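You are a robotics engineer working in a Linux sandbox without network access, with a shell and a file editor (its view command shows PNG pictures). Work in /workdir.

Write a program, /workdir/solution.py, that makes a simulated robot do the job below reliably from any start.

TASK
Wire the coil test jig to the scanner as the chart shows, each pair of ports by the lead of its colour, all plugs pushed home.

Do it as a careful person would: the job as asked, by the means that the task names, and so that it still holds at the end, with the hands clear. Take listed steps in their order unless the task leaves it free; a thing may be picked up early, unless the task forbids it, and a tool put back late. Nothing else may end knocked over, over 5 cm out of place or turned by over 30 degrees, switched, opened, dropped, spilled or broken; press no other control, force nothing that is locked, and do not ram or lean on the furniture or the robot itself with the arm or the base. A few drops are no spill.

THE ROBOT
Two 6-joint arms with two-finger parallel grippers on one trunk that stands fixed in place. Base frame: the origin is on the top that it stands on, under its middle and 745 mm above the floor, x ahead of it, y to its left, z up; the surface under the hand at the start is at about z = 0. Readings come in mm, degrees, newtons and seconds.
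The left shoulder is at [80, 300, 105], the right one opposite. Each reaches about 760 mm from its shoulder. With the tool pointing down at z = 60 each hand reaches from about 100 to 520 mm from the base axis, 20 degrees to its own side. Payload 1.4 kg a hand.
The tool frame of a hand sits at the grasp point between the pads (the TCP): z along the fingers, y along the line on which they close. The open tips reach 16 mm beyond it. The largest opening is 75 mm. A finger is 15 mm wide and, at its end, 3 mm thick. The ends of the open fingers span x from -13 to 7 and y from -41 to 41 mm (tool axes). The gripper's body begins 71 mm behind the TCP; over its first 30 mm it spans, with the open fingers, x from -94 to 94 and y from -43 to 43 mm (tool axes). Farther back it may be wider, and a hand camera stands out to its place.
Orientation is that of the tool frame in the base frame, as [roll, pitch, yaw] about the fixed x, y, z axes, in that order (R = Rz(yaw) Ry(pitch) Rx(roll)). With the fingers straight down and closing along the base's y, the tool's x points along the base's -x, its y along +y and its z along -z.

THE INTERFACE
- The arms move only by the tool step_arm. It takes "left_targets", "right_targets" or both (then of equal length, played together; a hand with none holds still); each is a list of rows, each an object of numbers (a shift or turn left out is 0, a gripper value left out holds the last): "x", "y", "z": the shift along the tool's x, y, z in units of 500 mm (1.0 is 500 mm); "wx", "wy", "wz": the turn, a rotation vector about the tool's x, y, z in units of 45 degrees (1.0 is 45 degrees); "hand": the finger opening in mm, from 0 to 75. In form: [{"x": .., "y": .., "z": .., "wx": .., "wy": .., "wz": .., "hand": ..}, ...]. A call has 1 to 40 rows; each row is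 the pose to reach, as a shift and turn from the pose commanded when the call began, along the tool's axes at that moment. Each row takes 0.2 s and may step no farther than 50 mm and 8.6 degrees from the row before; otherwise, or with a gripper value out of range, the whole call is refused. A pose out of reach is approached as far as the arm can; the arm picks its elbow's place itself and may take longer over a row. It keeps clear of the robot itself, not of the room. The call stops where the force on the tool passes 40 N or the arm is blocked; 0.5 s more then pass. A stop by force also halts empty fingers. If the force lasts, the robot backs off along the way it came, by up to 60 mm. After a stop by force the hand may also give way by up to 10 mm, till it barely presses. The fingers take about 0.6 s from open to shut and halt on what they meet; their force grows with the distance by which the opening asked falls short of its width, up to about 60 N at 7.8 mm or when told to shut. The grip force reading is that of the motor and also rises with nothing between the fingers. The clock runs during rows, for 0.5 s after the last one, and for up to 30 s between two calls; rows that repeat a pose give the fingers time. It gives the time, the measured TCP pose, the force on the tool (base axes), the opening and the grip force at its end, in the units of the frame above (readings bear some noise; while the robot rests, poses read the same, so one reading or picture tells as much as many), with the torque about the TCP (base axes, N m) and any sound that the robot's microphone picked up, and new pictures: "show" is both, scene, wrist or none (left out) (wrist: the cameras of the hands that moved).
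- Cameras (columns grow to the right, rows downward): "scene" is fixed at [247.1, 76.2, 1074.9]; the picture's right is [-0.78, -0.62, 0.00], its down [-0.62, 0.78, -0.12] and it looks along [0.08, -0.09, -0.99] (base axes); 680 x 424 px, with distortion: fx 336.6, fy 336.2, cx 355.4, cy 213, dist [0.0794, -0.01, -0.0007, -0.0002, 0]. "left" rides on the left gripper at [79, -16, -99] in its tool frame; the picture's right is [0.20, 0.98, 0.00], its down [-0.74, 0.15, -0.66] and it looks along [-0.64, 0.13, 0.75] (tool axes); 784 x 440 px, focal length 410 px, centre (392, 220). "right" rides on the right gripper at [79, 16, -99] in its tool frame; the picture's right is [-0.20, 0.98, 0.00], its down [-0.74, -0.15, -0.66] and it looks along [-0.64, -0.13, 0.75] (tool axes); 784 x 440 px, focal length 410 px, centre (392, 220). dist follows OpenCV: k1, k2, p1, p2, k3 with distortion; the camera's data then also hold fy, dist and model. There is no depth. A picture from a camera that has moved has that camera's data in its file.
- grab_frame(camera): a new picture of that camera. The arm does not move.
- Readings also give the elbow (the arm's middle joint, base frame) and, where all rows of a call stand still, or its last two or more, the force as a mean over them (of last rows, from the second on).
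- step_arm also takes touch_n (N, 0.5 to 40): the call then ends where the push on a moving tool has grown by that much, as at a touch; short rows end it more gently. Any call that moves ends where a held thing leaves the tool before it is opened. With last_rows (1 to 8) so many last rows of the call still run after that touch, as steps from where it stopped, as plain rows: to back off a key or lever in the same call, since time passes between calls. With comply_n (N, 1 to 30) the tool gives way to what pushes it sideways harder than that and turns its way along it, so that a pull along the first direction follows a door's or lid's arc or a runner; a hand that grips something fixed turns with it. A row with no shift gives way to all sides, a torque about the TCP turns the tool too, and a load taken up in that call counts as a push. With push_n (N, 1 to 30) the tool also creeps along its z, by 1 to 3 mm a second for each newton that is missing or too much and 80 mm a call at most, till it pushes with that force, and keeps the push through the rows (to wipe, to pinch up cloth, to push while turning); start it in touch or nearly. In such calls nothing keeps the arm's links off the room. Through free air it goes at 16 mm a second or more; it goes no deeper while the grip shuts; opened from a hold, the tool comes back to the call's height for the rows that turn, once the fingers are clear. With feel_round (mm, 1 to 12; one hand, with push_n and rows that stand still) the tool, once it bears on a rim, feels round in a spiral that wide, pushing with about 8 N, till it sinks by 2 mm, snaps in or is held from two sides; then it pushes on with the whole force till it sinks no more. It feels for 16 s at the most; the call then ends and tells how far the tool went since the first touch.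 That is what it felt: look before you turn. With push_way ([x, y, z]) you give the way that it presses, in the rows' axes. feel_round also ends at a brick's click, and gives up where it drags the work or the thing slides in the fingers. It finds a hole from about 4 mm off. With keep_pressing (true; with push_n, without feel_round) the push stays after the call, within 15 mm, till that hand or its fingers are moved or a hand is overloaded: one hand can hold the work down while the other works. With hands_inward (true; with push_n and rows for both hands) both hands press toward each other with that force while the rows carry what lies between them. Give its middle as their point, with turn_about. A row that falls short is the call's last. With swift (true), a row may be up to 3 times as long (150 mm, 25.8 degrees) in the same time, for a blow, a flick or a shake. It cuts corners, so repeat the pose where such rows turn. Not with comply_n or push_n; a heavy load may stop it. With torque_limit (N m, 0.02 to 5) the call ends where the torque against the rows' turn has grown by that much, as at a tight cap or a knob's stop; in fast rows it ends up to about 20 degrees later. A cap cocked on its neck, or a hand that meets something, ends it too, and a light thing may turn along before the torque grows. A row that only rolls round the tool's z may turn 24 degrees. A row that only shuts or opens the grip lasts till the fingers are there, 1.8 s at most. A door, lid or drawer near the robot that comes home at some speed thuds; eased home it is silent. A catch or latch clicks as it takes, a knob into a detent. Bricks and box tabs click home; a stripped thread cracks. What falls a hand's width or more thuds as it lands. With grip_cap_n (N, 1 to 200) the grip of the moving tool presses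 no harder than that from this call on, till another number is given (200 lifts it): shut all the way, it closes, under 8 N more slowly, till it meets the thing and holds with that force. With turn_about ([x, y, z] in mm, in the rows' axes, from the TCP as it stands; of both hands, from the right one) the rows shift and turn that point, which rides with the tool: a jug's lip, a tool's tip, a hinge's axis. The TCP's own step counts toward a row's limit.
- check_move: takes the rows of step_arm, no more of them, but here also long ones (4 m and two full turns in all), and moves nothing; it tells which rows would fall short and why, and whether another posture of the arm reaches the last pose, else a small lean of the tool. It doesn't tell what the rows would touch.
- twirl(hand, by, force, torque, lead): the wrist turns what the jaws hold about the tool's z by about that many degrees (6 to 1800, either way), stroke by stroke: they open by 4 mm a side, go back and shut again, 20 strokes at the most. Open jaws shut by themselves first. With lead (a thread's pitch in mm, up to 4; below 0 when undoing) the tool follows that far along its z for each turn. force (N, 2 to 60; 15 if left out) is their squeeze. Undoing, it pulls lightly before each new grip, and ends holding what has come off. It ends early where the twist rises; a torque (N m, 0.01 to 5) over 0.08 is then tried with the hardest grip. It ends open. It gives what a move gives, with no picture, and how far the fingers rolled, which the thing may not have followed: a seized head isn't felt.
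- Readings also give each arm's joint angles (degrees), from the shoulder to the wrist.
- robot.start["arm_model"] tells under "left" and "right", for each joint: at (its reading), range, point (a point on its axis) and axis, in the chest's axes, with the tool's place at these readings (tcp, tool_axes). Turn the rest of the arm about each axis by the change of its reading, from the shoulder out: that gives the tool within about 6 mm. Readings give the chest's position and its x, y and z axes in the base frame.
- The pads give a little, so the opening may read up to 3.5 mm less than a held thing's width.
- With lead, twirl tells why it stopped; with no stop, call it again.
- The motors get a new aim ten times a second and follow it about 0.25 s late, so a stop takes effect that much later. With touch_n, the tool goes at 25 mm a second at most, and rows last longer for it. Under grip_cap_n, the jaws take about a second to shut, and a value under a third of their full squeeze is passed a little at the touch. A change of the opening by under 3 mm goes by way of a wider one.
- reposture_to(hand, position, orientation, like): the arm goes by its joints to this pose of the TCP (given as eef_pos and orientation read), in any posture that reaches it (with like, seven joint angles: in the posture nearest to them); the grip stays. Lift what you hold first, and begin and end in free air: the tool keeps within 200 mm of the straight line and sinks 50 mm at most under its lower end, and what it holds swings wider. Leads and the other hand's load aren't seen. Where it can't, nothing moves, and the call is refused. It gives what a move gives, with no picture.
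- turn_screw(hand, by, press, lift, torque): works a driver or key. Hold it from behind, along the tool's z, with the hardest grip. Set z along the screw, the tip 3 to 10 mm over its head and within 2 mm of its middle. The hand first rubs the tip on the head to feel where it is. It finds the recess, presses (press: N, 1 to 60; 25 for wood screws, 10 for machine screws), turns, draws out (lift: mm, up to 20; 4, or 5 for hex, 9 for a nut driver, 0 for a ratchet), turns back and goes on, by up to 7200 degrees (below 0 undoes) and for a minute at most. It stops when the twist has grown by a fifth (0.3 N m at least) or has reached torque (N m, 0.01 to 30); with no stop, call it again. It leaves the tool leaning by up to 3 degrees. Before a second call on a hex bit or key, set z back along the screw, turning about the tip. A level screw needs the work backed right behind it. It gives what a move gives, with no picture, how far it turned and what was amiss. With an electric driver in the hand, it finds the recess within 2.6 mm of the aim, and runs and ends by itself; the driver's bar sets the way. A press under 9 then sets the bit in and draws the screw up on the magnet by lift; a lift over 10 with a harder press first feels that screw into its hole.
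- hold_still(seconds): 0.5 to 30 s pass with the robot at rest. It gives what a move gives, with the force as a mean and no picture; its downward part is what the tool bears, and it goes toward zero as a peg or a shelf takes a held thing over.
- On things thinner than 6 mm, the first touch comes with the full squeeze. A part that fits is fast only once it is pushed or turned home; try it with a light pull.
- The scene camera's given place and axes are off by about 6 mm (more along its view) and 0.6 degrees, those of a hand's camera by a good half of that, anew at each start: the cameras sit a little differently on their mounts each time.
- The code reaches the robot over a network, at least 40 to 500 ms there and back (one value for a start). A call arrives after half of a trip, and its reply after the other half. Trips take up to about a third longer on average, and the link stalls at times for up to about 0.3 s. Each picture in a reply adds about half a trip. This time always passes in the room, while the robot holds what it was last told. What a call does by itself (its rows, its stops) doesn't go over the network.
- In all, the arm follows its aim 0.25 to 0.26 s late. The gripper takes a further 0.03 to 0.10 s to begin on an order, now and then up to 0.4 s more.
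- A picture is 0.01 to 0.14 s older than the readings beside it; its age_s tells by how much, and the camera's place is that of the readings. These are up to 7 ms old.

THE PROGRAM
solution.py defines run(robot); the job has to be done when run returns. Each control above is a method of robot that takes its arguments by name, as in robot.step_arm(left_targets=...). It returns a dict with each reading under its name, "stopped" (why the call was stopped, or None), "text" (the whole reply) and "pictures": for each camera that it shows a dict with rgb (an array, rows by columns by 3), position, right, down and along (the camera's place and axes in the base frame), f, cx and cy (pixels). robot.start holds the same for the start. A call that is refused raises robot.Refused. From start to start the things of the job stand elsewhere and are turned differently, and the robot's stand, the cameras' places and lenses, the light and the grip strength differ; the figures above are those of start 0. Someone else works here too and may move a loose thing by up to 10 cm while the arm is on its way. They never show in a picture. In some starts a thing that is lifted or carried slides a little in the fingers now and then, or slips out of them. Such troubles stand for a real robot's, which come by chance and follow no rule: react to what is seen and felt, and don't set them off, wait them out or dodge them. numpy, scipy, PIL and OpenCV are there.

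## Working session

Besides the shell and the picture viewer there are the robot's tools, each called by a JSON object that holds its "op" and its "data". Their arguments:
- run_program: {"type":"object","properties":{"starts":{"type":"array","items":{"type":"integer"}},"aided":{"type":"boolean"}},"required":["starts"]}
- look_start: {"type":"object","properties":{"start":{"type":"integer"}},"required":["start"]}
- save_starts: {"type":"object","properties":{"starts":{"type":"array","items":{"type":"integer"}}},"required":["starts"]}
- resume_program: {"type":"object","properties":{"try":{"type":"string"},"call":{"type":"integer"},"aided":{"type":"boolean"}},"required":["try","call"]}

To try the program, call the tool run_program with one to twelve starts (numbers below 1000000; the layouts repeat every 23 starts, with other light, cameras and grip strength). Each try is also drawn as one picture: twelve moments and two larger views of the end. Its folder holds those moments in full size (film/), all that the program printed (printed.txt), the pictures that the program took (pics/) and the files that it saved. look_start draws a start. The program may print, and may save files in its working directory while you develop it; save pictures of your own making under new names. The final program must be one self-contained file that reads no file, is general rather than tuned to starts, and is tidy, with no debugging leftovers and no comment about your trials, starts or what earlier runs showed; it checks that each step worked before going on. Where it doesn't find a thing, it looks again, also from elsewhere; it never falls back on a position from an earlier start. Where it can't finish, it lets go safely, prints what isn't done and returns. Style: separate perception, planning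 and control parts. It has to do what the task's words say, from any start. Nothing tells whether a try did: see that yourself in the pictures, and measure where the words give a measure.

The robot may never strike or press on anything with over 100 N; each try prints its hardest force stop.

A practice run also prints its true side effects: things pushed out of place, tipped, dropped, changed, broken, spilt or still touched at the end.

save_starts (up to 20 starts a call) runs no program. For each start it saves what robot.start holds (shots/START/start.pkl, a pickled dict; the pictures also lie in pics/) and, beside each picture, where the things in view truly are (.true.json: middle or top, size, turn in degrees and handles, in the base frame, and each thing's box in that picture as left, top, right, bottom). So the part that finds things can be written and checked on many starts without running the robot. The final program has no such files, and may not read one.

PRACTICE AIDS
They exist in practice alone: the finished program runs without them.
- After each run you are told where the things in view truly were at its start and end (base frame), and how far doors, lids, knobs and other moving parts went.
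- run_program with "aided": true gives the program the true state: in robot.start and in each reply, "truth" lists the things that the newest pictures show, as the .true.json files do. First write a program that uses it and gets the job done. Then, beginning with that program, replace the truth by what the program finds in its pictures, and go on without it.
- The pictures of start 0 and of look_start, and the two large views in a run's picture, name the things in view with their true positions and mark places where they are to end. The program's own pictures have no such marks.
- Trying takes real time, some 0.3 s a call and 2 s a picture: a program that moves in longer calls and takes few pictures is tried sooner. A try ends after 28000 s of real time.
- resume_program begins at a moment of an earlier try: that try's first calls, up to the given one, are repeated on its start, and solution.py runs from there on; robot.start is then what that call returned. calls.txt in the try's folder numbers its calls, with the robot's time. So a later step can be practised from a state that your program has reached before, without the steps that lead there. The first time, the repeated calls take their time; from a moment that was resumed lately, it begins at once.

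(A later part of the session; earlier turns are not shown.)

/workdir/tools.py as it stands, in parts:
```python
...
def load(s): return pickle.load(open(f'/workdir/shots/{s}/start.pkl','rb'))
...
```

```bash
cd /workdir; cat p/b_panel.py
```

```text
from a_base import *


# ---------------------------------------------------------------------------------------------
# Perception: views
# ---------------------------------------------------------------------------------------------

class View:
    """A hand camera's picture with the state of its arm."""

    def __init__(self, picture, model, q, opening):
        self.rgb, self.model, self.q, self.opening = np.asarray(picture["rgb"]), model, q, opening
        self.K = np.array([[picture["f"], 0, picture["cx"] - 0.5], [0, picture.get("fy", picture["f"]), picture["cy"] - 0.5], [0, 0, 1]])
        if np.any(picture.get("dist", 0)):
            self.rgb = cv2.undistort(self.rgb, self.K, np.array(picture["dist"], float))
        self.grey = cv2.cvtColor(self.rgb, cv2.COLOR_RGB2GRAY)
        self.place()

    def place(self):
        """Takes over the present calibration."""
        self.tool = self.model.tool(self.q)
        self.camera = self.tool @ self.model.mount
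        self.to_camera = self.camera.inv()

    def pixels(self, points):
        seen = self.to_camera(points)
        return seen[..., :2] / np.maximum(seen[..., 2:], 1.0) * self.K[[0, 1], [0, 1]] + self.K[:2, 2]

    def on_level(self, pixels, height):
        """Where the rays through pixels meet a level plane; rays that miss it end far away."""
        rays = np.c_[pixels, np.ones(len(pixels))] @ np.linalg.inv(self.K).T @ self.camera.R.T
        return self.camera.p + rays * ((self.camera.p[2] - height) / np.maximum(-rays[:, 2:], 1e-3))

    def sheet(self, image, corner, across, down, size):
        """The image on a plane whose pixel (u, v) lies at corner + u * across + v * down; 0 where unseen."""
        H = self.K @ np.column_stack([self.to_camera.R @ across, self.to_camera.R @ down, self.to_camera(corner)])
        flat = cv2.warpPerspective(image, H, size, flags=cv2.INTER_LINEAR | cv2.WARP_INVERSE_MAP)
        flat[H[2, 0] * np.arange(size[0]) + H[2, 1] * np.arange(size[1])[:, None] + H[2, 2] < 1] = 0
        return flat

    def outline(self, solids):
        """Mask of convex solids, each given by its corners."""
        mask = np.zeros(self.grey.shape, np.uint8)
        for corners in solids:
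            seen = self.to_camera(corners)
            ahead, behind = seen[seen[:, 2] >= 5], seen[seen[:, 2] < 5]
            if len(ahead):
                cuts = [a + (b - a) * (a[2] - 5) / (a[2] - b[2]) for a in ahead for b in behind]
                hull = cv2.convexHull(self.pixels(self.camera(np.array(list(ahead) + cuts))).astype(np.float32))
                cv2.fillConvexPoly(mask, np.round(hull * 8).astype(np.int32), 1, shift=3)
        return mask

    def unhidden(self, solids=(), margin=3):
        """1 where neither the gripper nor one of some further solids hides the picture, else 0."""
        solids = [*solids, self.tool(list(itertools.product((-94, 0), (-45, 45), (-70, -90))))]
        for side in (1, -1):
            sections = finger_corners(self.opening, side)
            solids += [self.tool(np.vstack(pair)) for pair in zip(sections, sections[1:])]
        return 1 - cv2.dilate(self.outline(solids), np.ones((2 * margin + 1,) * 2, np.uint8)).astype(np.float32)

    def behind_fingers(self, points):
        """Which of some points close to the fingers are hidden by them."""
        spots = self.tool.inv()(points)
        x, y, z = (spots[:, None] + np.linspace(0.02, 0.5, 30)[:, None] * (self.model.mount.p - spots)[:, None]).T
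        depth, front, thickness = np.transpose(FINGER_SECTIONS[::-1])
        outward = np.abs(y) - max(self.opening / 2, BARREL_RADIUS)
        within = (outward > -0.6) & (outward < np.interp(z, depth, thickness) + 1.5) & (x > np.interp(z, depth, front) - 1)
        return (within & (x < TOE[0] + 1) & (z < TOE[2] + 1)).any(axis=0)


def sample(image, pixels):
    """Interpolated values of an image at an array of pixels; 0 outside."""
    spots = np.asarray(pixels, np.float32).reshape(-1, pixels.shape[-2], 2)
    return cv2.remap(image, spots, None, cv2.INTER_LINEAR).reshape(pixels.shape[:-1] + image.shape[2:])


def summit(scores):
    """Height and place, finer than a pixel, of the top of a score map; no height if it is on the edge."""
    _, height, _, (u, v) = cv2.minMaxLoc(scores)
    if not (0 < u < scores.shape[1] - 1 and 0 < v < scores.shape[0] - 1):
        return 0.0, np.array([u, v], float)
    rows = scores[v, u - 1:u + 2], scores[v - 1:v + 2, u]
    return height, np.array([u, v]) + [0.5 * (a - c) / min(a - 2 * b + c, -1e-9) for a, b, c in rows]


def local_peaks(scores, floor, spacing, most):
    """The highest local maxima of a map over a floor, as rows of (u, v)."""
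    v, u = np.nonzero((scores > floor) & (scores >= cv2.dilate(scores, np.ones((spacing, spacing), np.uint8))))
    return np.c_[u, v][np.argsort(-scores[v, u])[:most]]


# ---------------------------------------------------------------------------------------------
# Perception: the two front panels and the calibration of the arms
# ---------------------------------------------------------------------------------------------

class Face:
    """A view's picture laid flat on the plane of a panel."""

    def __init__(self, view, pose, scale, half_width, half_height):
        self.scale, self.middle = scale, np.array([half_width, half_height]) * scale
        plane = pose([0, half_width, half_height]), -pose.R[:, 1] / scale, -pose.R[:, 2] / scale
        size = tuple(int(2 * m + 1) for m in self.middle)
        self.grey = view.sheet(view.grey.astype(np.float32), *plane, size)
        self.seen = view.sheet(view.unhidden(), *plane, size)

    def spot(self, points):
        return self.middle - np.asarray(points)[..., 1:] * self.scale

    def point(self, spots):
        return np.insert((self.middle - spots) / self.scale, 0, 0.0, axis=-1)

    def patch(self, point, half, image=None):
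        size = 2 * int(half * self.scale) + 1
        return cv2.getRectSubPix(self.grey if image is None else image, (size, size), tuple(self.spot(point)))

    def shows(self, point, half):
        return self.patch(point, half, self.seen).mean() > 0.93

    def match(self, template, near, reach):
        """How well and where a template fits best within reach of a point."""
        scores = cv2.matchTemplate(self.patch(near, (len(template) // 2) / self.scale + reach), template, cv2.TM_CCOEFF_NORMED)
        height, spot = summit(scores)
        return height, self.point(self.spot(near) + spot - len(scores) // 2)


def ring_template(name, scale):
    """A port as it looks on the light jig or the dark scanner."""
    half = int(10 * scale)
    radius = np.hypot(*np.mgrid[-half:half + 1, -half:half + 1])
    ring, hole = (np.clip(r * scale - radius + 0.5, 0, 1) for r in (7.3, 2.2))
    return cv2.GaussianBlur((-ring - 0.7 * hole if name == "jig" else ring - hole).astype(np.float32), (0, 0), 0.4 * scale)


def find_port_row(view, name):
    """Pixels of a box's ports from left to right, if the view shows all of them."""
    plane = Pose((view.camera.p[0] + 270, view.camera.p[1], PORT_HEIGHT))
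    face = Face(view, plane, 2.0, 430, 90)
    scores = np.zeros_like(face.grey)
    for size in (0.68, 0.82, 1.0, 1.2):
        template = ring_template(name, face.scale * size)
        half = len(template) // 2
        scores = np.maximum(scores, np.pad(cv2.matchTemplate(face.grey, template, cv2.TM_CCOEFF_NORMED), half))
    spots = local_peaks(scores * face.seen, 0.62, 15, 60)
    best, row = 0.0, None
    for first, last in itertools.permutations(spots, 2):
        step = (last - first) / (PORT_COUNT - 1)
        if 0.6 < step[0] / (PORT_PITCH * face.scale) < 1.35 and abs(step[1]) < 0.25 * step[0]:
            misses = np.abs(first + np.outer(range(PORT_COUNT), step) - spots[:, None]) / (step[0] * np.array([0.25, 0.04]))
            misses = misses.max(axis=2)
            found = spots[misses.argmin(axis=0)]
            height = scores[found[:, 1], found[:, 0]].mean()
            if misses.min(axis=0).max() < 1 and height > max(best, 0.75):
                best, row = height, found
    return None if row is None else view.pixels(plane(face.point(row)))


class Panel:
    """The front of a box: where it stands, and marks (ports and lettering) by which it is found again."""

    MARK_HALF, SCALE = 10, 3.0

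    def __init__(self, name, view, row):
        self.name = name
        self.pose = Pose.level(view.camera.p[0] + 270, view.camera.p[1], PORT_HEIGHT, 0)
        self.pose = self.fit(view, PORTS, row, freedom=(300, 300, 15, 3, 3, 20))[0]
        self.marks = self.face = self.first_sighting = None

    def fit(self, view, points, pixels, freedom=(30, 30, 2, 0.5, 0.5, 6), start=None):
        """The pose that brings points of the panel to their pixels, and each point's miss."""
        start = start or self.pose
        level = Pose.level(*start.p[:2], PORT_HEIGHT, start.heading)
        misses = lambda change: view.pixels(level.nudged(change)(points)) - pixels
        change = robust_fit(lambda x: misses(x).ravel() / 0.3, freedom)
        return level.nudged(change), np.linalg.norm(misses(change), axis=1)

    def centre_rings(self, view, pose):
        """The ports that a view shows, and their exact pixels."""
        face = Face(view, pose, self.SCALE, 150, 50)
        template = ring_template(self.name, self.SCALE)
        matches = [face.match(template, port, 4) for port in PORTS]
        good = [height > 0.8 and face.shows(point, 8) for height, point in matches]
        return PORTS[good], view.pixels(pose([point for _, point in matches]))[good]

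    def learn(self, view):
        """Takes the look of the marks from a view; tells whether it showed the whole panel well."""
        ports, pixels = self.centre_rings(view, self.pose)
        if len(ports) < PORT_COUNT:
            return False
        pose = self.fit(view, ports, pixels, freedom=(30, 30, 2, 0.1, 0.1, 6))[0]
        self.first_sighting = view, self, ports, pixels
        self.face = Face(view, pose, self.SCALE, 150, 50)
        title = np.array([[0, y, -27.0] for y in range(110, -30, -17)])
        places = np.vstack([PORTS + [0, 0, LABEL_RISE], PORTS, title])
        patches = [self.face.patch(place, self.MARK_HALF) for place in places]
        lively = 0.3 * np.median([patch.std() for patch in patches[:PORT_COUNT]])
        self.marks = [(place, patch) for place, patch in zip(places, patches)
                      if patch.std() > lively and self.face.shows(place, self.MARK_HALF)]
        return sum(place[2] == LABEL_RISE for place, _ in self.marks) == PORT_COUNT

    def match_marks(self, view, pose, reach):
        """The marks that are seen near where a pose puts them, and their pixels."""
        face = Face(view, pose, self.SCALE, 150, 50)
        points, seen = [], []
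        for place, template in self.marks:
            height, point = face.match(template, place, reach)
            if height > 0.78 and face.shows(point, self.MARK_HALF - 2):
                points.append(place)
                seen.append(point)
        return np.reshape(points, (-1, 3)), view.pixels(pose(np.reshape(seen, (-1, 3))))

    def vote_shift(self, view, pose, reach):
        """The pose, shifted in its plane to where most of the lettering fits."""
        face = Face(view, pose, 1.5, 125 + reach, 65)
        votes = 0
        for place, template in self.marks:
            if place[2] != 0:
                small = cv2.resize(template, (31, 31), interpolation=cv2.INTER_AREA)
                area = cv2.getRectSubPix(face.grey, (31 + 3 * reach, 31 + 60), tuple(face.spot(place)))
                scores = np.clip(cv2.matchTemplate(area, small, cv2.TM_CCOEFF_NORMED) - 0.5, 0, 1) ** 2
                votes = votes + cv2.dilate(scores, np.ones((7, 13), np.uint8))
        spot = summit(cv2.GaussianBlur(votes, (0, 0), 2))[1]
        return pose @ Pose(np.r_[0, (np.array(votes.shape[::-1]) // 2 - spot) / face.scale])

    def follow(self, view, pose):
        """The panel's pose with the marks and pixels that show it, starting from a close guess; or None."""
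        for reach in (7, 2):
            points, pixels = self.match_marks(view, pose, reach)
            if len(points) < 4:
                return None
            pose, misses = self.fit(view, points, pixels, start=pose)
        points, pixels = points[misses < 1.2], pixels[misses < 1.2]
        if len(points) < 5 or np.count_nonzero(points[:, 2]) < 3 or np.ptp(points[:, 1]) < 1.5 * PORT_PITCH:
            return None
        return pose, points, pixels

    def search(self, view, widely):
        """Like follow, from where the panel was; widely, also from other distances and headings."""
        changes = [(0, 0)] + widely * list(itertools.product((0, -25, 25, -50, 50, -75, 75, -100, 100), (0, -15, 15)))[1:]
        best = None
        for depth, heading in changes:
            guess = self.pose.nudged(np.array([depth, 0, 0, 0, 0, heading]))
            found = self.follow(view, self.vote_shift(view, guess, 120 if widely else 16))
            if found and (not best or len(found[1]) > len(best[1])):
                best = found
            if best and len(best[1]) >= 10:
                break
        return best if best and len(best[1]) >= (7 if widely else 5) else None

    def locate(self, view, widely=False):
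        """Brings the pose up to date from a view; tells whether the panel was found."""
        found = self.search(view, False) or (widely and self.search(view, True))
        if found:
            self.pose = found[0]
        return bool(found)

    def corners(self, margin=0.0):
        sizes = (0, BOX_DEPTH), (-BOX_HALF_WIDTH, BOX_HALF_WIDTH), (-PORT_HEIGHT, BOX_HEIGHT[self.name] - PORT_HEIGHT)
        return self.pose(list(itertools.product(*[(low - margin, high + margin) for low, high in sizes])))


def find_toes(views):
    """The fingertips' places in the tool frame and their pixels, from views with the same opening."""
    view = views[0]
    brightest = np.max([each.rgb.max(axis=2) / np.percentile(each.grey, 90) for each in views], axis=0)
    parts = cv2.connectedComponents((brightest < 0.5).astype(np.uint8), connectivity=4)[1]
    toes = []
    for y in (-view.opening / 2 - 1.5, view.opening / 2 + 1.5) if view.opening > 20 else (0.0,):
        toe = TOE + [0, y, 0]
        expected, root = view.pixels(view.tool([toe, toe + [-14, 0.1 * y, -26]]))
        finger = parts[int(root[1]), int(root[0])]
        spots = np.argwhere(parts == finger)[:, ::-1]
        near = spots[np.linalg.norm(spots - expected, axis=1) < 32]
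        if finger and len(near) > 30:
            reach = near @ unit(expected - root)
            toes.append((view, toe, near[reach > reach.max() - 2].mean(axis=0)))
    return toes


def adjust(models, panels, sightings, toes):
    """Fits the arm models and the panels' poses to all sightings; gives each one's miss in pixels."""
    views = list({id(item[0]): item[0] for item in sightings + toes}.values())
    split = len(models) * len(ArmModel.SPREAD)
    before = [Pose.level(*panel.pose.p[:2], PORT_HEIGHT, panel.pose.heading) for panel in panels]

    def misses(x):
        for model, errors in zip(models, np.split(x[:split], len(models))):
            model.set_errors(errors)
        for panel, pose, (dx, dy, heading) in zip(panels, before, x[split:].reshape(-1, 3)):
            panel.pose = pose @ Pose.level(dx, dy, 0, heading)
        for view in views:
            view.place()
        return [view.pixels(panel.pose(points)) - pixels for view, panel, points, pixels in sightings]

    def costs(x):
        marks = [np.r_[miss.mean(axis=0), (miss - miss.mean(axis=0)).ravel() / 0.6] for miss in misses(x)]
        return np.concatenate(marks + [(view.pixels(view.tool(toe)) - pixel) / 0.6 for view, toe, pixel in toes])

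    spread = np.r_[np.tile(ArmModel.SPREAD, len(models)), np.tile([100, 100, 20], len(panels))]
    start = np.concatenate([model.errors for model in models] + [np.zeros(3 * len(panels))])
    return np.array([np.linalg.norm(miss, axis=1).mean() for miss in misses(robust_fit(costs, spread, start, 3, 4.0))])


def discover_panels(panels, views):
    """Adds the panels that are not known yet and whose whole row of ports shows in one of the views."""
    for name, view in itertools.product(BOX_HEIGHT, views):
        row = None if name in panels else find_port_row(view, name)
        if row is not None:
            panel = Panel(name, view, row)
            if panel.learn(view):
                panels[name] = panel


def calibrate(panels, views):
    """Calibrates the arms from views of the panels and the fingertips; tells whether all fits together."""
    models = list({id(view.model): view.model for view in views}.values())
    toes = []
    for model, is_open in itertools.product(models, (True, False)):
        alike = [view for view in views if view.model is model and (view.opening > 20) == is_open]
        toes += find_toes(alike) if len(alike) > 1 else []
    sightings = [panel.first_sighting for panel in panels.values()]
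    adjust(models, list(panels.values()), sightings, toes)
    for reach in (50, 16, 16):
        for panel in panels.values():
            panel.learn(panel.first_sighting[0])
        found = [(view, panel, panel.follow(view, panel.vote_shift(view, panel.pose, reach))) for view in views for panel in panels.values()]
        sightings = [(view, panel, *seen[1:]) for view, panel, seen in found if seen and len(seen[1]) >= 7]
        misses = adjust(models, list(panels.values()), sightings, toes)
    counts = [sum(view.model is model for view, *_ in sightings) for model in models]
    return min(counts) >= 4 and np.percentile(misses, 80) < 5
```

```bash
cd /workdir; cat p/c_plugs.py p/d_chart.py; cat ev.sh tools.py tx.py; cat build.py; ls runs | tail -12; ls runs/018_start0
```

```text
from b_panel import *


# ---------------------------------------------------------------------------------------------
# Perception: plugs and cables
# ---------------------------------------------------------------------------------------------

HUES = {"red": (-25, 11), "orange": (11, 34), "yellow": (34, 70), "green": (90, 175), "blue": (195, 248), "purple": (248, 310)}
COLOURS = (*HUES, "black")


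def colour_masks(view):
    """For each lead's colour, how surely each pixel has it, from 0 to 1."""
    white = np.float32(np.percentile(view.grey, 85))
    hue, saturation, value = cv2.split(cv2.cvtColor(cv2.GaussianBlur(view.rgb, (0, 0), 0.5) / white, cv2.COLOR_RGB2HSV))
    vivid = np.clip((saturation - 0.25) / 0.2, 0, 1) * np.clip((saturation * value - 0.06) / 0.06, 0, 1)
    masks = {name: vivid * ((hue - low) % 360 < high - low) for name, (low, high) in HUES.items()}
    around = cv2.blur(cv2.dilate(cv2.medianBlur(view.grey, 9), np.ones((45, 45), np.uint8)), (25, 25)) / white
    masks["black"] = (1 - vivid) * np.clip((0.6 - value / np.maximum(around, 0.6)) / 0.22, 0, 1)
    return masks


def plug_points(centres, axes, eye, layout):
    """Points of plugs as seen from an eye. Rows of the layout: along the axis, across it, and to where the front end bulges."""
    centres, axes = np.atleast_2d(centres, axes)
    across = np.cross(axes, centres - eye)
    across /= np.linalg.norm(across, axis=1, keepdims=True)
    bulge = np.cross(axes, across) * np.sign(np.sum(axes * (centres - eye), axis=1, keepdims=True))
    return centres[:, None] + layout @ np.stack([axes, across, bulge], axis=1)


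def plug_rim(grow=0.0):
    """Layout of the sides and the front of a barrel's outline, grown by a margin."""
    radius, half = BARREL_RADIUS + grow, BARREL_HALF + grow
    sides = [[s, t, 0] for t in (radius, -radius) for s in np.linspace(-12, 12, 7)]
    return np.array(sides + [[half, radius * np.cos(a), radius * np.sin(a)] for a in np.radians(range(18, 180, 18))])


def plug_outline(grow=0.0):
    """Layout of the whole outline of a barrel."""
    rim = plug_rim(grow)
    return np.vstack([rim, -rim[rim[:, 2] > 0]])


def plug_solid(plug, grow=0.0):
    """Corners of a box round a plug, without its pin."""
    radius = BARREL_RADIUS + grow
    return plug(list(itertools.product((CONE_END - grow, BARREL_HALF + grow), (-radius, radius), (-radius, radius))))


PLUG_BODY = np.array([[s, t, 0] for s in np.linspace(-13, 13, 8) for t in (-4.8, -2, 2, 4.8)])
PLUG_TAIL = np.array([[s, t, 0] for s in (-17, -19.5) for t in (-2.6, 0, 2.6)] + [[s, 0, 0] for s in range(-22, -42, -3)])
PLUG_NECK = np.array([[s, t, 0] for s in (-22, -26, -30) for t in (-7, 7)])


def plug_scores(view, mask, seen, centres, axes):
    """How well plugs fill a colour's mask, stand free in it and have their cable behind them, from 0 to 1."""
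    def values(layout):
        pixels = view.pixels(plug_points(centres, axes, view.camera.p, layout))
        weights = sample(seen, pixels)
        return sample(mask, pixels) * weights + 0.4 * (1 - weights)

    near, far = values(np.vstack([plug_rim(1.8), PLUG_NECK])), values(np.vstack([plug_rim(4.5), PLUG_NECK]))
    around = np.mean(0.25 * near + 0.75 * np.minimum(near, far), axis=1)
    direction = values(PLUG_TAIL).mean(axis=1) - values(PLUG_TAIL * [-1, 1, 1]).mean(axis=1)
    return 0.8 * (values(PLUG_BODY).mean(axis=1) - around) + 0.25 * direction


def find_edges(view, mask, pixels, normals, reach):
    """Where a mask ends along outward lines through pixels: which edges were found, and their pixels."""
    steps = np.arange(-reach - 3, reach + 3.1, 0.5)
    lines = pixels[:, None] + steps[:, None] * normals[:, None]
    drop = cv2.filter2D(sample(mask, lines), -1, np.float32([[1] * 5 + [0] + [-1] * 5]) / 5)
    drop *= (np.abs(steps) <= reach) * (1 - 0.15 * np.abs(steps) / reach)
    slope = np.sum(np.gradient(sample(view.rgb.astype(np.float32), lines), axis=1) ** 2, axis=2)
    weights = slope ** 1.5 * (np.abs(steps - steps[drop.argmax(axis=1), None]) <= 1.5) + 1e-9
    in_picture = np.all((pixels > reach + 3) & (pixels < np.array(mask.shape[::-1]) - reach - 4), axis=1)
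    return (drop.max(axis=1) > 0.4) & in_picture, pixels + (weights @ steps / weights.sum(axis=1))[:, None] * normals


def fit_plug(view, mask, guess, spread, reaches=(3.0, 1.5, 1.0)):
    """A plug's pose that fits its outline, within a spread (along its axes, and about them) of a guess,
    and for each point of the outline whether it fits."""
    layout = plug_outline()
    outline = lambda plug, grow=0.0: plug_points(plug.p, plug.R[:, 0], view.camera.p, plug_outline(grow) if grow else layout)[0]
    scale = view.K[0, 0] / view.to_camera(guess.p)[2]
    change = np.zeros(6)
    for reach in reaches:
        plug = guess.nudged(change)
        points = outline(plug)
        tangents = np.where(layout[:, 2:] == 0, plug.R[:, 0], np.cross(plug.R[:, 0], points - plug.p) / BARREL_RADIUS)
        normals = (view.pixels(points + 0.1 * tangents) - view.pixels(points))[:, ::-1] * [1, -1]
        normals *= np.sign(np.sum(normals * (view.pixels(points) - view.pixels(plug.p)), axis=1, keepdims=True))
        normals /= np.linalg.norm(normals, axis=1, keepdims=True) + 1e-9
        found, edges = find_edges(view, mask, view.pixels(points), normals, max(reach * scale, 1.5))
        found &= ~view.behind_fingers(outline(plug, 0.5))
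        misses = lambda x: np.sum((view.pixels(outline(guess.nudged(x))) - edges) * normals, axis=1) * found / 0.5
        change = robust_fit(misses, spread, change, rounds=1)
    return guess.nudged(change), found & (np.abs(misses(change)) < max(2.0, 0.9 * scale))


def find_plugs(view, mask, seen, allowed):
    """Plugs of one colour that lie on the table, best first, each with a score from 0 to 1."""
    rows, columns = np.mgrid[:mask.shape[0]:8, :mask.shape[1]:8]
    depths = view.to_camera(view.on_level(np.c_[columns.ravel(), rows.ravel()], BARREL_RADIUS))[:, 2].reshape(rows.shape)
    solid = cv2.morphologyEx((mask * seen > 0.5).astype(np.uint8), cv2.MORPH_CLOSE, np.ones((3, 3), np.uint8))
    thickness = cv2.distanceTransform(solid, cv2.DIST_L2, 5) * cv2.resize(depths, mask.shape[::-1]) / view.K[0, 0]
    spots = view.on_level(local_peaks(thickness.astype(np.float32), 3.3, 5, 3000), BARREL_RADIUS)
    headings, slides = (grid.ravel() for grid in np.meshgrid(np.arange(0, 360, 12), np.arange(-12, 13, 3)))
    axes = turn(np.outer(headings, UP))[:, :, 0]
    tried, plugs = [], []
    for spot in spots[allowed(spots)]:
        if len(tried) < 60 and all(np.linalg.norm(spot - other) > 6 for other in tried):
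            tried.append(spot)
            centres = spot + slides[:, None] * axes
            scores = plug_scores(view, mask, seen, centres, axes)
            best = scores.argmax()
            if scores[best] > 0.45:
                plugs.append((Pose.level(*centres[best], headings[best]), scores[best]))
    fitted = []
    for plug, _ in distinct(plugs)[:5]:
        plug, fits = fit_plug(view, mask * seen, plug, [4, 3, 0.5, 0.1, 2, 10])
        fitted.append((plug, 0.8 * plug_scores(view, mask, seen, plug.p, plug.R[:, 0])[0] + 0.2 * min(1, fits.mean() / 0.8)))
    return distinct(fitted)


def distinct(plugs, apart=11.0):
    """The best of those scored plugs that would overlap, best first."""
    kept = []
    for plug, score in sorted(plugs, key=lambda item: -item[1]):
        if all(np.linalg.norm(other.inv()(plug.p) / [2.3, 1, 3]) > apart for other, _ in kept):
            kept.append((plug, score))
    return kept


def track_plug(view, mask, guess, reach):
    """A plug's pose, within reach of a guess across the line of sight, and the share of its outline that fits."""
    steps = np.linspace(-reach, reach, int(2 * reach) + 1)
    shifts = np.array([[0, across, up] for across in steps for up in steps])
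    scores = plug_scores(view, mask, view.unhidden(), guess(shifts), np.tile(guess.R[:, 0], (len(shifts), 1)))
    best = shifts[np.argmax(scores - 0.1 * np.sum(shifts ** 2, axis=1) / reach ** 2)]
    plug, fits = fit_plug(view, mask, guess @ Pose(best), [2.5, 3, 3, 0.01, 2, 3])
    return plug, fits.mean()


def held_plug(view, mask, guess):
    """The pose in the tool frame of the plug between the fingers, and the share of its outline that fits."""
    plug, fits = fit_plug(view, mask, view.tool @ guess, [3, 3, 3, 0.01, 6, 1], (4, 2.5, 1.5, 1, 1))
    return view.tool.inv() @ plug, fits.mean()
from c_plugs import *
FIXED={"red":(0,1),"yellow":(1,3),"blue":(2,0),"green":(3,5),"orange":(4,2),"purple":(5,4),"black":(6,6)} #dev
#!/bin/bash
# events of a run
for r in "$@"; do echo "== $r"; grep -E 'step|SEATED|TROUBLE|MISSED|!!|after|no plan|drag|gripped|panels|Stopped|NOT' runs/$r/dev.txt | sed -E 's/np.float64//g; s/array//g; s/ +/ /g; s/None //g' | cut -c1-150; done
import pickle, json, numpy as np, cv2
def load(s): return pickle.load(open(f'/workdir/shots/{s}/start.pkl','rb'))
def truth(s): return json.load(open(f'/workdir/shots/{s}/pics/000_scene.true.json'))['things']
def save(name,rgb): cv2.imwrite(f'/workdir/v/{name}.png',np.ascontiguousarray(rgb[...,::-1]))
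def grid(ims,n):
    h=max(i.shape[0] for i in ims); w=max(i.shape[1] for i in ims)
    rows=(len(ims)+n-1)//n
    out=np.zeros((rows*h,n*w,3),np.uint8)
    for k,i in enumerate(ims):
        out[k//n*h:k//n*h+i.shape[0],k%n*w:k%n*w+i.shape[1]]=i
    return out
def pic(run,n,c):
    im=cv2.imread(f'/workdir/runs/{run}/pics/{n:03d}_{c}.png')[...,::-1]
    return im if c=='scene' else im[::-1,::-1]
def zoom(im,x0,y0,x1,y1,k): return cv2.resize(np.ascontiguousarray(im[y0:y1,x0:x1]),None,fx=k,fy=k,interpolation=cv2.INTER_CUBIC)
def gam(im,g=0.6): return (255*(im/255.)**g).astype(np.uint8)
import sys; sys.path.insert(0,'/workdir/src')
from rec import read
def sheet(run,ids=None,cams=('left','right'),k=1,crop=None,n=3,name='a'):
    L=read(run,ids); ims=[]
    for i,(nm,kw,o) in enumerate(L):
        if ids is not None and i not in ids: continue
        for c,p in (o.get('pictures') or {}).items():
            if c in cams and (i or ids):
                im=p['rgb'] if c=='scene' else p['rgb'][::-1,::-1]
                if crop: im=im[crop[1]:crop[3],crop[0]:crop[2]]
                im=cv2.resize(np.ascontiguousarray(im),None,fx=k,fy=k,interpolation=cv2.INTER_AREA if k<1 else cv2.INTER_CUBIC); cv2.putText(im,f'{i}{c[0]}',(5,20),0,.7,(255,0,255),2); ims.append(im)
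    save(name,grid(ims,n))
from an import *
run=sys.argv[1]; L=readlite(run)
skip=('left_','right_','chest','clock')
for i in range(int(sys.argv[2]),int(sys.argv[3])+1):
    if i>=len(L): break
    n,k,r=L[i]
    hs=[h for h in HANDS if h+'_targets' in k] or HANDS
    print(i,n,[(h[0],len(k.get(h+'_targets',[])),np.round(r[h+'_eef_pos']).tolist(),np.round(r[h+'_joint angles']).astype(int).tolist(),np.round(r[h+'_contact_force']).tolist(),r[h+'_grip_width']) for h in hs if h+'_eef_pos' in r],r.get('stopped'),[l[:260] for l in r.get('text','').split('\n') if not l.startswith(skip) and 'pics/' not in l and 'truth' not in l and l.strip()][:3])
import sys,glob,re
dev='dev' in sys.argv
out=[]
for f in sorted(glob.glob('/workdir/p/?_*.py')):
    for l in open(f):
        if re.match(r'from [a-z]_\w+ import \*',l): continue
        if l.rstrip().endswith('#dev') and not dev: continue
        out.append(l)
s=''.join(out)
s=re.sub(r'\n{4,}','\n\n\n',s); s=re.sub(r'\n\n\n+(    )',r'\n\n\1',s)
for a in sys.argv[1:]:
    if '=' in a: s+=a+'\n'
open('/workdir/solution.py','w').write(s); compile(s,'solution.py','exec'); print(len(s.splitlines()),'lines')
016_start0
016_start10
016_start16
016_start2
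017_start0
017_start12
017_start2
017_start21
018_start0
018_start12
018_start2
018_start21
calls.txt
dev.txt
film
film.png
log.pkl
pics
printed.txt
solution.py
```

```bash
cd /workdir; grep -E 'step|push|line|MISSED|SEATED|panel|TROUBLE|!!|after' runs/018_start0/dev.txt | sed -E 's/np.float64//g; s/array//g; s/ +/ /g; s/None //g' | cut -c1-130 | head -150
```

```text
 43.1 #11 l panels [('scanner', ([ 451., -207., 42.]), (0.4)), ('jig', ([435., 72., 42.]), (1.1))] 18
 61.1 #13 l step left green [406. -17.6 5.4] -90.6 (([340. , -20. , 6.2]), (-75.0)) 0.0
 100.7 #27 r step right yellow [ 362.7 -173.4 6.2] 92.1 scanner 0.0
 119.5 #33 r panel [-1. -0.6 -1. ] [-0.2 0.1 -0. ]
 122.2 #34 r line 32 tip [-34.7 0.5 -2.3] found
 124.0 #35 r line 15 tip [-17.6 -1.3 -2.1] found
 125.7 #36 r line 5 tip [-7.8 0.5 -1.6] found
 127.4 #37 r line 5 tip [-7. 0.4 -0.9] found
 128.5 #38 r push -2 0 [-2.1 -1. -1.3] F [-2.4 -1.7 -1.1] 10.7 
 129.4 #39 r push 0 0 [-0.1 -0.7 -1.4] F [-3.8 0.2 -0.5] 10.7 
 130.3 #40 r push 2 0 [ 2. -1.1 -0.3] F [-3.4 -0.8 -1.2] 10.7 
 131.2 #41 r push 4 0 [ 3. -1.3 -0.4] F [-5.6 -1.4 0.3] 10.7 
 132.2 #42 r push 6 1 [ 3.8 -1.3 -0.4] F [-5.7 -1.1 0.3] 10.7 
 133.1 #43 r push 8 2 [ 5.3 -1.5 -0.1] F [-9. -2.5 1.5] 10.7 
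 134.2 #44 r push 10 3 [10. -1.3 0.4] F [-7. -0.2 0.3] 10.7 
 135.1 #45 r push 13 3.5 [10.7 -1.5 0.6] F [-11.9 -0.3 1.5] 10.7 
 136.1 #46 r push 16 5 [11.1 -1.6 0.8] F [-14.8 -1.5 3.1] 10.7 
 137.0 #47 r push 18 6 [11.8 -1.7 0.9] F [-16.5 -1.9 4. ] 10.7 
 137.9 #48 r push 19 8 [12.8 -1.6 1.3] F [-17.5 -1.2 4.7] 10.7 
 138.8 #49 r push 19 9.5 [13.3 -1.7 1.5] F [-16.5 0.6 3.8] 10.7 
 139.7 #50 r push 19 11 [13.7 -1.6 1.8] F [-17.6 -1.4 2.9] 10.7 
 140.6 #51 r push 19 12.5 [14.4 -2.1 1.8] F [-20.3 -1.1 3.6] 10.7 
 141.6 #52 r push 19 14 [14.9 -1.9 2.2] F [-19.4 -1. 2.5] 10.7 
 142.5 #53 r push 19 15.5 [15.3 -1.4 2.7] F [-21.9 -1.5 2.5] 10.7 
 143.4 #54 r push 19 17 [16. -1.9 2.9] F [-20.6 -1.5 1.9] 10.7 
 145.0 #55 r MISSED [0. 0.] True
 148.6 #57 r line 15 tip [-16.2 0.5 1.2] found
 150.4 #58 r line 5 tip [-6.4 -0. -0.2] found
 151.5 #59 r push -2 0 [-2.7 -0.3 -0.2] F [-3.5 -0.1 -1. ] 10.7 
 152.4 #60 r push 0 0 [-0.8 -0.7 -0.1] F [-4.2 -0.9 -0.7] 10.7 
 153.3 #61 r push 2 0 [ 0.2 -0.1 -0.2] F [-3.6 -0.7 0.7] 10.7 
 154.2 #62 r push 4 0 [2.3 0.1 0.1] F [-4.5 0.1 -0.1] 10.7 
 155.2 #63 r push 6 1 [4.6 0. 0.1] F [-7.4 -1.8 0.2] 10.7 
 156.1 #64 r push 8 2 [ 5.5 -0.2 0.5] F [-6.9 -1.8 -0.2] 10.7 
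 157.0 #65 r push 10 3 [ 8.9 -0.1 0.9] F [-8.1 -1.4 0.3] 10.7 
 157.9 #66 r push 13 3.5 [ 9.7 -0.3 0.8] F [-10.7 -0.4 1.3] 10.7 
 158.8 #67 r push 16 5 [10.7 -0.2 1.3] F [-12.5 -1.7 1.8] 10.7 
 159.8 #68 r push 18 6 [12.3 -0.5 1.1] F [-15.5 -1.4 3.8] 10.7 
 160.7 #69 r push 19 8 [13.7 -0.5 1.6] F [-16.6 -0.9 3.9] 10.7 
 161.6 #70 r push 19 9.5 [15.7 -0.7 2. ] F [-14.2 0.3 0.8] 10.7 
 162.6 #71 r push 19 11 [17.2 -0.7 2.3] F [-15.2 -0.9 1.1] 10.7 snap
 167.3 #74 r after [-0.7 -0.1 0.4] 0.8
 167.3 #74 r SEATED yellow scanner
 186.3 #77 l step left yellow [ 390.7 -171.4 6.3] 67.0 (([ 280. , -100. , 6.2]), (75.0)) -180.0
 223.7 #90 r step right yellow [277.2 -95.4 6.1] 81.7 jig 0.0
 246.5 #97 r panel [1.8 0.9 1.7] [ 0.2 -0.2 0.1]
 249.5 #98 r line 32 tip [-31.1 0.5 5. ] found
 251.3 #99 r line 15 tip [-12.3 -2.6 2. ] found
 253.0 #100 r line 5 tip [-6.3 1. 1.4] found
 254.7 #101 r line 5 tip [-6. 0.5 0.7] found
 255.8 #102 r push -2 0 [-4.1 -1. 0.2] F [-4. -5.8 -1.5] 10.7 
 256.8 #103 r push 0 0 [-1.4 -0.4 3.4] F [-3.6 -6.3 -1.8] 10.7 
 257.7 #104 r push 2 0 [ 0.1 -0.2 3. ] F [-4.1 -5.7 -2.4] 10.7 
 258.6 #105 r push 4 0 [0.4 0.2 2.6] F [-4.5 -6.9 -1.3] 10.7 
 259.5 #106 r push 6 1 [0.8 0.2 2.1] F [-5.6 -6.2 -2. ] 10.7 
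 260.4 #107 r push 8 2 [ 1.1 -0.1 2.4] F [-7.5 -6.6 0.4] 10.7 
 261.3 #108 r MISSED [0. 0.] False
 262.9 #109 r line 15 tip [-18.4 1.1 -0.1] found
 264.6 #110 r line 5 tip [-7.6 -2.5 -2.5] found
 266.3 #111 r line 5 tip [-4.9 -0.7 -0.5] found
 267.4 #112 r push -2 0 [-2.2 -1. 2.2] F [-3.4 -6.2 -1.2] 10.7 
 268.3 #113 r push 0 0 [-1.4 0.2 3.3] F [-4.3 -6.4 -1.4] 10.7 
 269.2 #114 r push 2 0 [0.2 0.8 4.4] F [-3.7 -6.5 -1.1] 10.7 
 270.2 #115 r push 4 0 [0.9 0.2 4. ] F [-4.4 -6.9 -1.3] 10.7 
 271.3 #116 r push 6 1 [1.6 0. 4.1] F [-5.5 -5.8 -1.5] 10.7 
 272.2 #117 r push 8 2 [ 2.1 -0.2 4.1] F [-6. -5.4 -0.2] 10.7 
 273.1 #118 r push 10 3 [ 2.6 -0.2 4.1] F [-9. -8.4 -0.7] 10.7 
 274.1 #119 r MISSED [ 0. -0.5] False
 275.7 #120 r line 15 tip [-16.2 0.1 -1.2] found
 277.4 #121 r line 5 tip [-4.2 3.5 1.5] found
 279.1 #122 r line 5 tip [-7.5 -1.9 -0.9] found
 280.2 #123 r push -2 0 [-2.2 2.3 6.6] F [-4.2 -5.9 -1.5] 10.7 
 281.1 #124 r push 0 0 [-1.3 0.6 4. ] F [-4.6 -7.2 -1.5] 10.7 
 282.1 #125 r push 2 0 [1.3 0.2 4. ] F [-4.9 -6.2 -1.2] 10.7 
 283.0 #126 r push 4 0 [1.4 0.1 3.8] F [-4.6 -7. -0.3] 10.7 
 284.0 #127 r push 6 1 [1.7 0.2 3.9] F [-6. -8.5 -1.5] 10.7 
 284.9 #128 r push 8 2 [2.2 0. 3.9] F [-6.7 -7.2 -0.6] 10.7 
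 285.8 #129 r push 10 3 [ 2.7 -0. 3.9] F [-9.2 -6.5 -1.7] 10.7 
 286.7 #130 r MISSED [ 0. -0.5] False
 288.3 #131 r line 15 tip [-17.6 1. 0.6] found
 290.0 #132 r line 5 tip [-5.4 2.7 8.5] found
 291.7 #133 r line 5 tip [-4.6 0.5 7.4] found
 293.0 #134 r push -2 0 [-2.9 -0.4 5.7] F [0. 1.9 1.5] 10.7 
 294.1 #135 r push 0 0 [-2.1 -1.6 3.8] F [-0.8 -1.3 0. ] 10.7 
 295.0 #136 r push 2 0 [-1.3 -2.1 3.4] F [-2.6 -3.4 0.8] 10.7 
 295.9 #137 r push 4 0 [ 0.4 -3.5 1.7] F [-2.7 -3.8 0. ] 10.7 
 296.8 #138 r push 6 1 [ 3.4 -1.6 0.5] F [-4.2 -5.6 -1.7] 10.7 
 297.7 #139 r push 8 2 [ 6.5 -1.4 0.5] F [-5.4 -6.3 -2. ] 10.7 
 298.7 #140 r push 10 3 [ 8.1 -1.4 0.7] F [-7.7 -8.2 -2.5] 10.7 
 299.6 #141 r push 13 3.5 [ 9. -1.6 0.7] F [-8.9 -7.4 -1.7] 10.7 
 300.5 #142 r push 16 5 [14.8 -1.9 0.8] F [-9.4 -6.2 -1.7] 10.7 
 301.5 #143 r push 18 6 [15.6 -1.7 0.9] F [-11.5 -7.6 -1.5] 10.7 
 302.4 #144 r push 19 8 [16.6 -2. 0.8] F [-10.8 0.2 -0.2] 10.7 
 303.3 #145 r push 19 9.5 [17.3 -2. 1.3] F [-10.2 -2.5 -0.9] 10.7 
 304.2 #146 r push 19 11 [18.8 -2. 1.5] F [-16.7 -7.4 -2.3] 10.7 
 305.1 #147 r push 19 12.5 [23.1 -2.4 1.8] F [-15.1 -5.1 -0.8] 10.7 snap
 309.7 #150 r after [0.6 0.1 1.2] 0.9
 309.7 #150 r SEATED yellow jig
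 322.8 #152 r step right red [341.5 -93.1 5.8] 77.3 scanner 0.0
 339.5 #158 r panel [ 0.2 0.2 -0.1] [ 0.1 -0. 0.1]
 342.3 #159 r line 32 tip [-33.3 1. -0.8] found
 344.0 #160 r line 15 tip [-17.4 -1.8 0.6] found
 345.8 #161 r line 5 tip [-7.2 -1.1 -1.2] found
 347.4 #162 r line 5 tip [-5.5 -0.1 0.3] found
 348.5 #163 r push -2 0 [-3.5 0.3 0. ] F [-3.3 -1.2 -0.4] 10.9 
 349.5 #164 r push 0 0 [-2.2 0.1 -0.3] F [-3.9 -0.9 -0.5] 10.9 
 350.4 #165 r push 2 0 [-0.2 -0.3 -0.9] F [-3.2 -2.3 -1.6] 10.9 
 351.3 #166 r push 4 0 [ 0.2 -0.2 -1.3] F [-4.2 -1.7 -0.1] 10.9 
 352.3 #167 r push 6 1 [ 3.4 -0.6 -0.5] F [-4.7 -2. 0.3] 10.9 
 353.2 #168 r push 8 2 [ 4.8 -0.8 -0.2] F [-8.1 -2.1 1.6] 10.9 
 354.2 #169 r push 10 3 [ 5.9 -1. -0. ] F [-10.8 -2.7 1.8] 10.9 
 355.1 #170 r push 12 4 [ 9.7 -0.8 0.5] F [-9.9 -2.7 0.1] 10.9 
 356.0 #171 r push 13 3.5 [10.7 -1. 0.2] F [-9.4 -1. -1. ] 10.9 
 356.9 #172 r push 16 5 [11.1 -1.1 0.4] F [-13.1 -2.3 1.3] 10.9 
 357.9 #173 r push 18 6 [11.5 -1.1 0.8] F [-15.5 -2.9 2.2] 10.9 
 358.8 #174 r push 19 8 [12.4 -1.2 0.9] F [-16.4 -3.3 2.6] 10.9 
 359.7 #175 r push 19 9.5 [13.2 -0.9 1.4] F [-15.2 -2. 1.5] 10.9 
 360.6 #176 r push 19 11 [13.7 -0.9 1.7] F [-16.5 -1.2 1.4] 10.9 
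 361.6 #177 r push 19 12.5 [14.2 -1.2 1.9] F [-18.7 -3.3 2.2] 10.9 
 362.5 #178 r push 19 14 [14.9 -1. 2.1] F [-18.2 -1.1 1.8] 10.9 
 363.4 #179 r push 19 15.5 [15.7 -1.1 2.2] F [-19.9 -1.6 2.2] 10.9 
 364.3 #180 r push 19 17 [16.2 -1.2 2.8] F [-21.3 -1.6 2.2] 10.9 
 365.7 #181 r MISSED [0. 0.] True
 369.3 #183 r line 15 tip [-12.8 1.1 -1.2] found
 371.1 #184 r line 5 tip [-5.9 1.4 0.8] found
 372.8 #185 r line 5 tip [-5.8 1.7 0. ] found
 373.9 #186 r push -2 0 [-5.2 0.3 -2.7] F [-2.9 -1.7 -0.9] 10.9 
 374.8 #187 r push 0 0 [-0.9 0.2 -1.7] F [-3.5 -0.6 -1. ] 10.9 
 375.7 #188 r push 2 0 [ 1.1 0.2 -1.1] F [-3.6 -1.8 -0.6] 10.9 
 376.6 #189 r push 4 0 [ 2.6 0.2 -0.6] F [-4.5 -2.7 -0.1] 10.9 
 377.5 #190 r push 6 1 [ 4.1 0.2 -0.3] F [-4.6 -1.8 -0.1] 10.9 
 378.4 #191 r push 8 2 [ 5. -0.1 -0.5] F [-8. -1.2 0.2] 10.9 
 379.4 #192 r push 10 3 [ 8.8 0. -0. ] F [-6.8 -1.7 -0.8] 10.9 
 380.3 #193 r push 13 3.5 [11. 0. -0.2] F [-8.8 -2.3 0.6] 10.9 
 381.3 #194 r push 16 5 [12.2 -0.3 0.3] F [-12. -1.6 0.6] 10.9 
 382.2 #195 r push 18 6 [13.2 -0.3 0.2] F [-12.6 -2.5 -0.1] 10.9 
 383.1 #196 r push 19 8 [15.6 0.1 0.5] F [-13.4 -1.3 -0.8] 10.9 
 384.0 #197 r push 19 9.5 [18. -0.1 0.8] F [-11.5 -0.5 -1.3] 10.9 snap
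 388.6 #200 r after [-0.2 -0.1 0.5] 0.9
 388.6 #200 r SEATED red scanner
 400.6 #202 r step right red [314.7 -84.7 5.7] 81.2 (([360. , -80. , 6.2]), (-15.000000000000002)) 0.0
 456.8 #219 l step left red [359.7 -76.8 5.5] -8.6 jig 0.0
 475.3 #226 l panel [-2. 0.4 -4.3] [-0.2 0.2 0.5]
 478.1 #227 l line 32 tip [-33.3 0.7 -2.2] found
 479.8 #228 l line 15 tip [-17.4 0.4 -1.5] found
 481.7 #229 l line 5 tip [-5.7 2.4 -0.9] found
 483.4 #230 l line 5 tip [-5.6 -0.1 -0.8] found
 484.5 #231 l push -2 0 [-0.8 -0.5 -0. ] F [-3.3 1.8 -0.6] 10.9 
 485.4 #232 l push 0 0 [ 0.1 0. -0.3] F [-4.2 1.5 -0.3] 10.9 
 486.3 #233 l push 2 0 [ 0.9 0.2 -0.7] F [-5.9 2. 0.8] 10.9 
```

```bash
cd /workdir; f(){ grep -E 'step|push|MISSED|SEATED|TROUBLE|!!|after|held' runs/$1/dev.txt | sed -E 's/np.float64//g; s/array//g; s/ +/ /g; s/None //g; s/\[ /[/g; s/ \]/]/g' | cut -c1-110; }; f 018_start0 | awk '$1>475 || /!!/' | head -60; cat runs/018_start0/printed.txt | tail -5; python - <<'E'
import json
t=json.load(open('/workdir/shots/0/pics/000_scene.true.json'))
print(t.keys())
for x in t['things'][:6]: print(x)
E
```

```text
 475.3 #226 l held [-1.6 -0.3 -0.1] [-0. 0.7 -0.2] share 0.6 w 10.9
 478.1 #227 l held [0.3 -0. 0.2] [0. -0.4 -0.1] share 0.7 w 10.9
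 479.8 #228 l held [-1.4 -0. 0.2] [0. 0.4 0.2] share 0.7 w 10.9
 484.5 #231 l push -2 0 [-0.8 -0.5 -0.] F [-3.3 1.8 -0.6] 10.9 
 485.4 #232 l push 0 0 [0.1 0. -0.3] F [-4.2 1.5 -0.3] 10.9 
 486.3 #233 l push 2 0 [0.9 0.2 -0.7] F [-5.9 2. 0.8] 10.9 
 487.3 #234 l push 4 0 [2.8 0.4 -0.6] F [-5.2 1.2 0.] 10.9 
 488.2 #235 l push 6 1 [3.8 0.4 -0.4] F [-7.9 1.6 0.8] 10.9 
 489.1 #236 l push 8 2 [5.1 0.6 -0.3] F [-9.4 1. 1.4] 10.9 
 490.0 #237 l push 10 3 [6.9 1. 0.1] F [-11.2 1.9 2.9] 10.9 
 490.9 #238 l push 12 4 [9.4 0.9 0.4] F [-11.2 2.1 2.] 10.9 
 491.9 #239 l push 13 3.5 [10.4 0.7 0.2] F [-12.3 1.4 3.] 10.9 
 492.8 #240 l push 16 5 [10.7 0.8 0.3] F [-14.1 1.1 4.] 10.9 
 493.7 #241 l push 18 6 [11. 1. 0.5] F [-17.1 2.8 4.1] 10.9 
 494.7 #242 l push 19 8 [11.8 1.1 0.7] F [-16.8 0.7 3.8] 10.9 
 495.6 #243 l push 19 9.5 [12.6 1.3 1.] F [-18.2 0.2 3.7] 10.9 
 496.5 #244 l push 19 11 [13.2 1. 1.2] F [-19.6 1.9 4.] 10.9 
 497.4 #245 l push 19 12.5 [13.9 1.4 1.5] F [-19. 0.1 4.2] 10.9 
 498.4 #246 l push 19 14 [14.4 1.5 1.7] F [-20.6 0. 3.6] 10.9 
 499.3 #247 l push 19 15.5 [14.9 1.4 1.9] F [-21.3 0.1 3.9] 10.9 
 !! stopped in row 1 (left hand): the arm was blocked; the commanded pose is now the measured one []
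 501.6 #249 l TROUBLE a move was stopped: stopped in row 1 (left hand): the arm was blocked; the commanded pos
 !! stopped in row 7 (left hand): the held thing left the tool; the commanded pose is now the measured one []
 526.3 #257 r step right black [240.5 -282.1 6.] 72.7 scanner 0.0
 539.1 #263 r held [-2.5 0.1 0.5] [-0. 2.5 -0.3] share 0.2 w 10.7
 546.7 #264 r held [-2.2 -1.6 -8.] [0. 11.3 0.4] share 0.1 w 10.7
 549.6 #265 r held [-1.4 -3.6 -1.4] [-0. 1.2 0.1] share 0.1 w 10.7
 551.4 #266 r held [0. 0. 0.] [-0. -0. 0.] share 0.0 w 10.7
 554.2 #268 r push -2 0 [-3.8 0.8 -1.1] F [-2.3 -0.5 -0.3] 10.7 
 555.1 #269 r push 0 0 [-1.3 0.2 -0.8] F [-3. 0.1 -0.6] 10.7 
 556.0 #270 r push 2 0 [0.3 -0.2 -0.6] F [-4.1 0.3 -1.5] 10.7 
 557.0 #271 r push 4 0 [2.2 0.5 -1.] F [-4.6 -0.8 0.3] 10.7 
 557.9 #272 r push 6 1 [4.2 -0.1 -0.7] F [-6.1 1.2 -0.4] 10.7 
 558.8 #273 r push 8 2 [4.9 0.9 -0.4] F [-6.9 0.7 0.6] 10.7 
 559.8 #274 r push 10 3 [7.8 0.9 -0.4] F [-9.1 -0.1 0.3] 10.7 
 560.7 #275 r push 13 3.5 [10.7 0.8 -0.1] F [-11.1 0.5 0.5] 10.7 
 561.6 #276 r push 16 5 [11.5 0.9 0.1] F [-14.7 0.2 3.4] 10.7 
 562.5 #277 r push 18 6 [12.5 0.7 0.3] F [-16.8 0.5 3.8] 10.7 
 563.5 #278 r push 19 8 [13.9 0.7 0.5] F [-17.5 0.5 4.2] 10.7 
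 564.4 #279 r push 19 9.5 [14.6 1. 0.7] F [-19.8 0.1 3.5] 10.7 
 565.3 #280 r push 19 11 [15.3 0.9 1.3] F [-18. -0.3 3.2] 10.7 
 566.2 #281 r push 19 12.5 [16.6 1. 1.7] F [-19. 0.1 2.7] 10.7 
 !! stopped in row 1 (right hand): the arm was blocked; the commanded pose is now the measured one []
 568.5 #283 r TROUBLE a move was stopped: stopped in row 1 (right hand): the arm was blocked; the commanded po
troubles 2
seated 3
dict_keys(['time_s', 'things'])
{'name': 'coil scanner', 'centre': [497.0, -210.0, 58.0], 'size': [260.0, 105.0, 115.0], 'yaw': -90.0, 'tilt': 0, 'foot_top_z': [0.0, 115.0], 'box': [307, 77, 386, 174]}
{'name': 'red lead', 'centre': [299.0, -227.0, 2.0], 'corners': [[306.0, -108.0, 6.0], [271.0, -326.0, 2.0], [295.0, -331.0, 2.0], [331.0, -116.0, 6.0]], 'top_z': 6.0, 'box': [372, 143, 427, 194]}
{'name': 'red plug', 'centre': [309.0, -82.0, 6.0], 'size': [12.0, 12.0, 56.0], 'yaw': 156.0, 'tilt': 90, 'foot_top_z': [0.0, 12.0], 'box': [363, 194, 377, 206]}
{'name': 'red plug', 'centre': [336.0, -91.0, 6.0], 'size': [12.0, 12.0, 56.0], 'yaw': -12.0, 'tilt': 90, 'foot_top_z': [0.0, 13.0], 'box': [358, 187, 373, 198]}
{'name': 'yellow lead', 'centre': [354.0, -313.0, 4.0], 'corners': [[358.0, -197.0, 6.0], [332.0, -417.0, 2.0], [352.0, -419.0, 2.0], [378.0, -199.0, 6.0]], 'top_z': 8.0, 'box': [377, 113, 429, 163]}
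{'name': 'yellow plug', 'centre': [357.0, -171.0, 6.0], 'size': [12.0, 12.0, 56.0], 'yaw': -174.0, 'tilt': 90, 'foot_top_z': [0.0, 13.0], 'box': [370, 163, 381, 177]}
```

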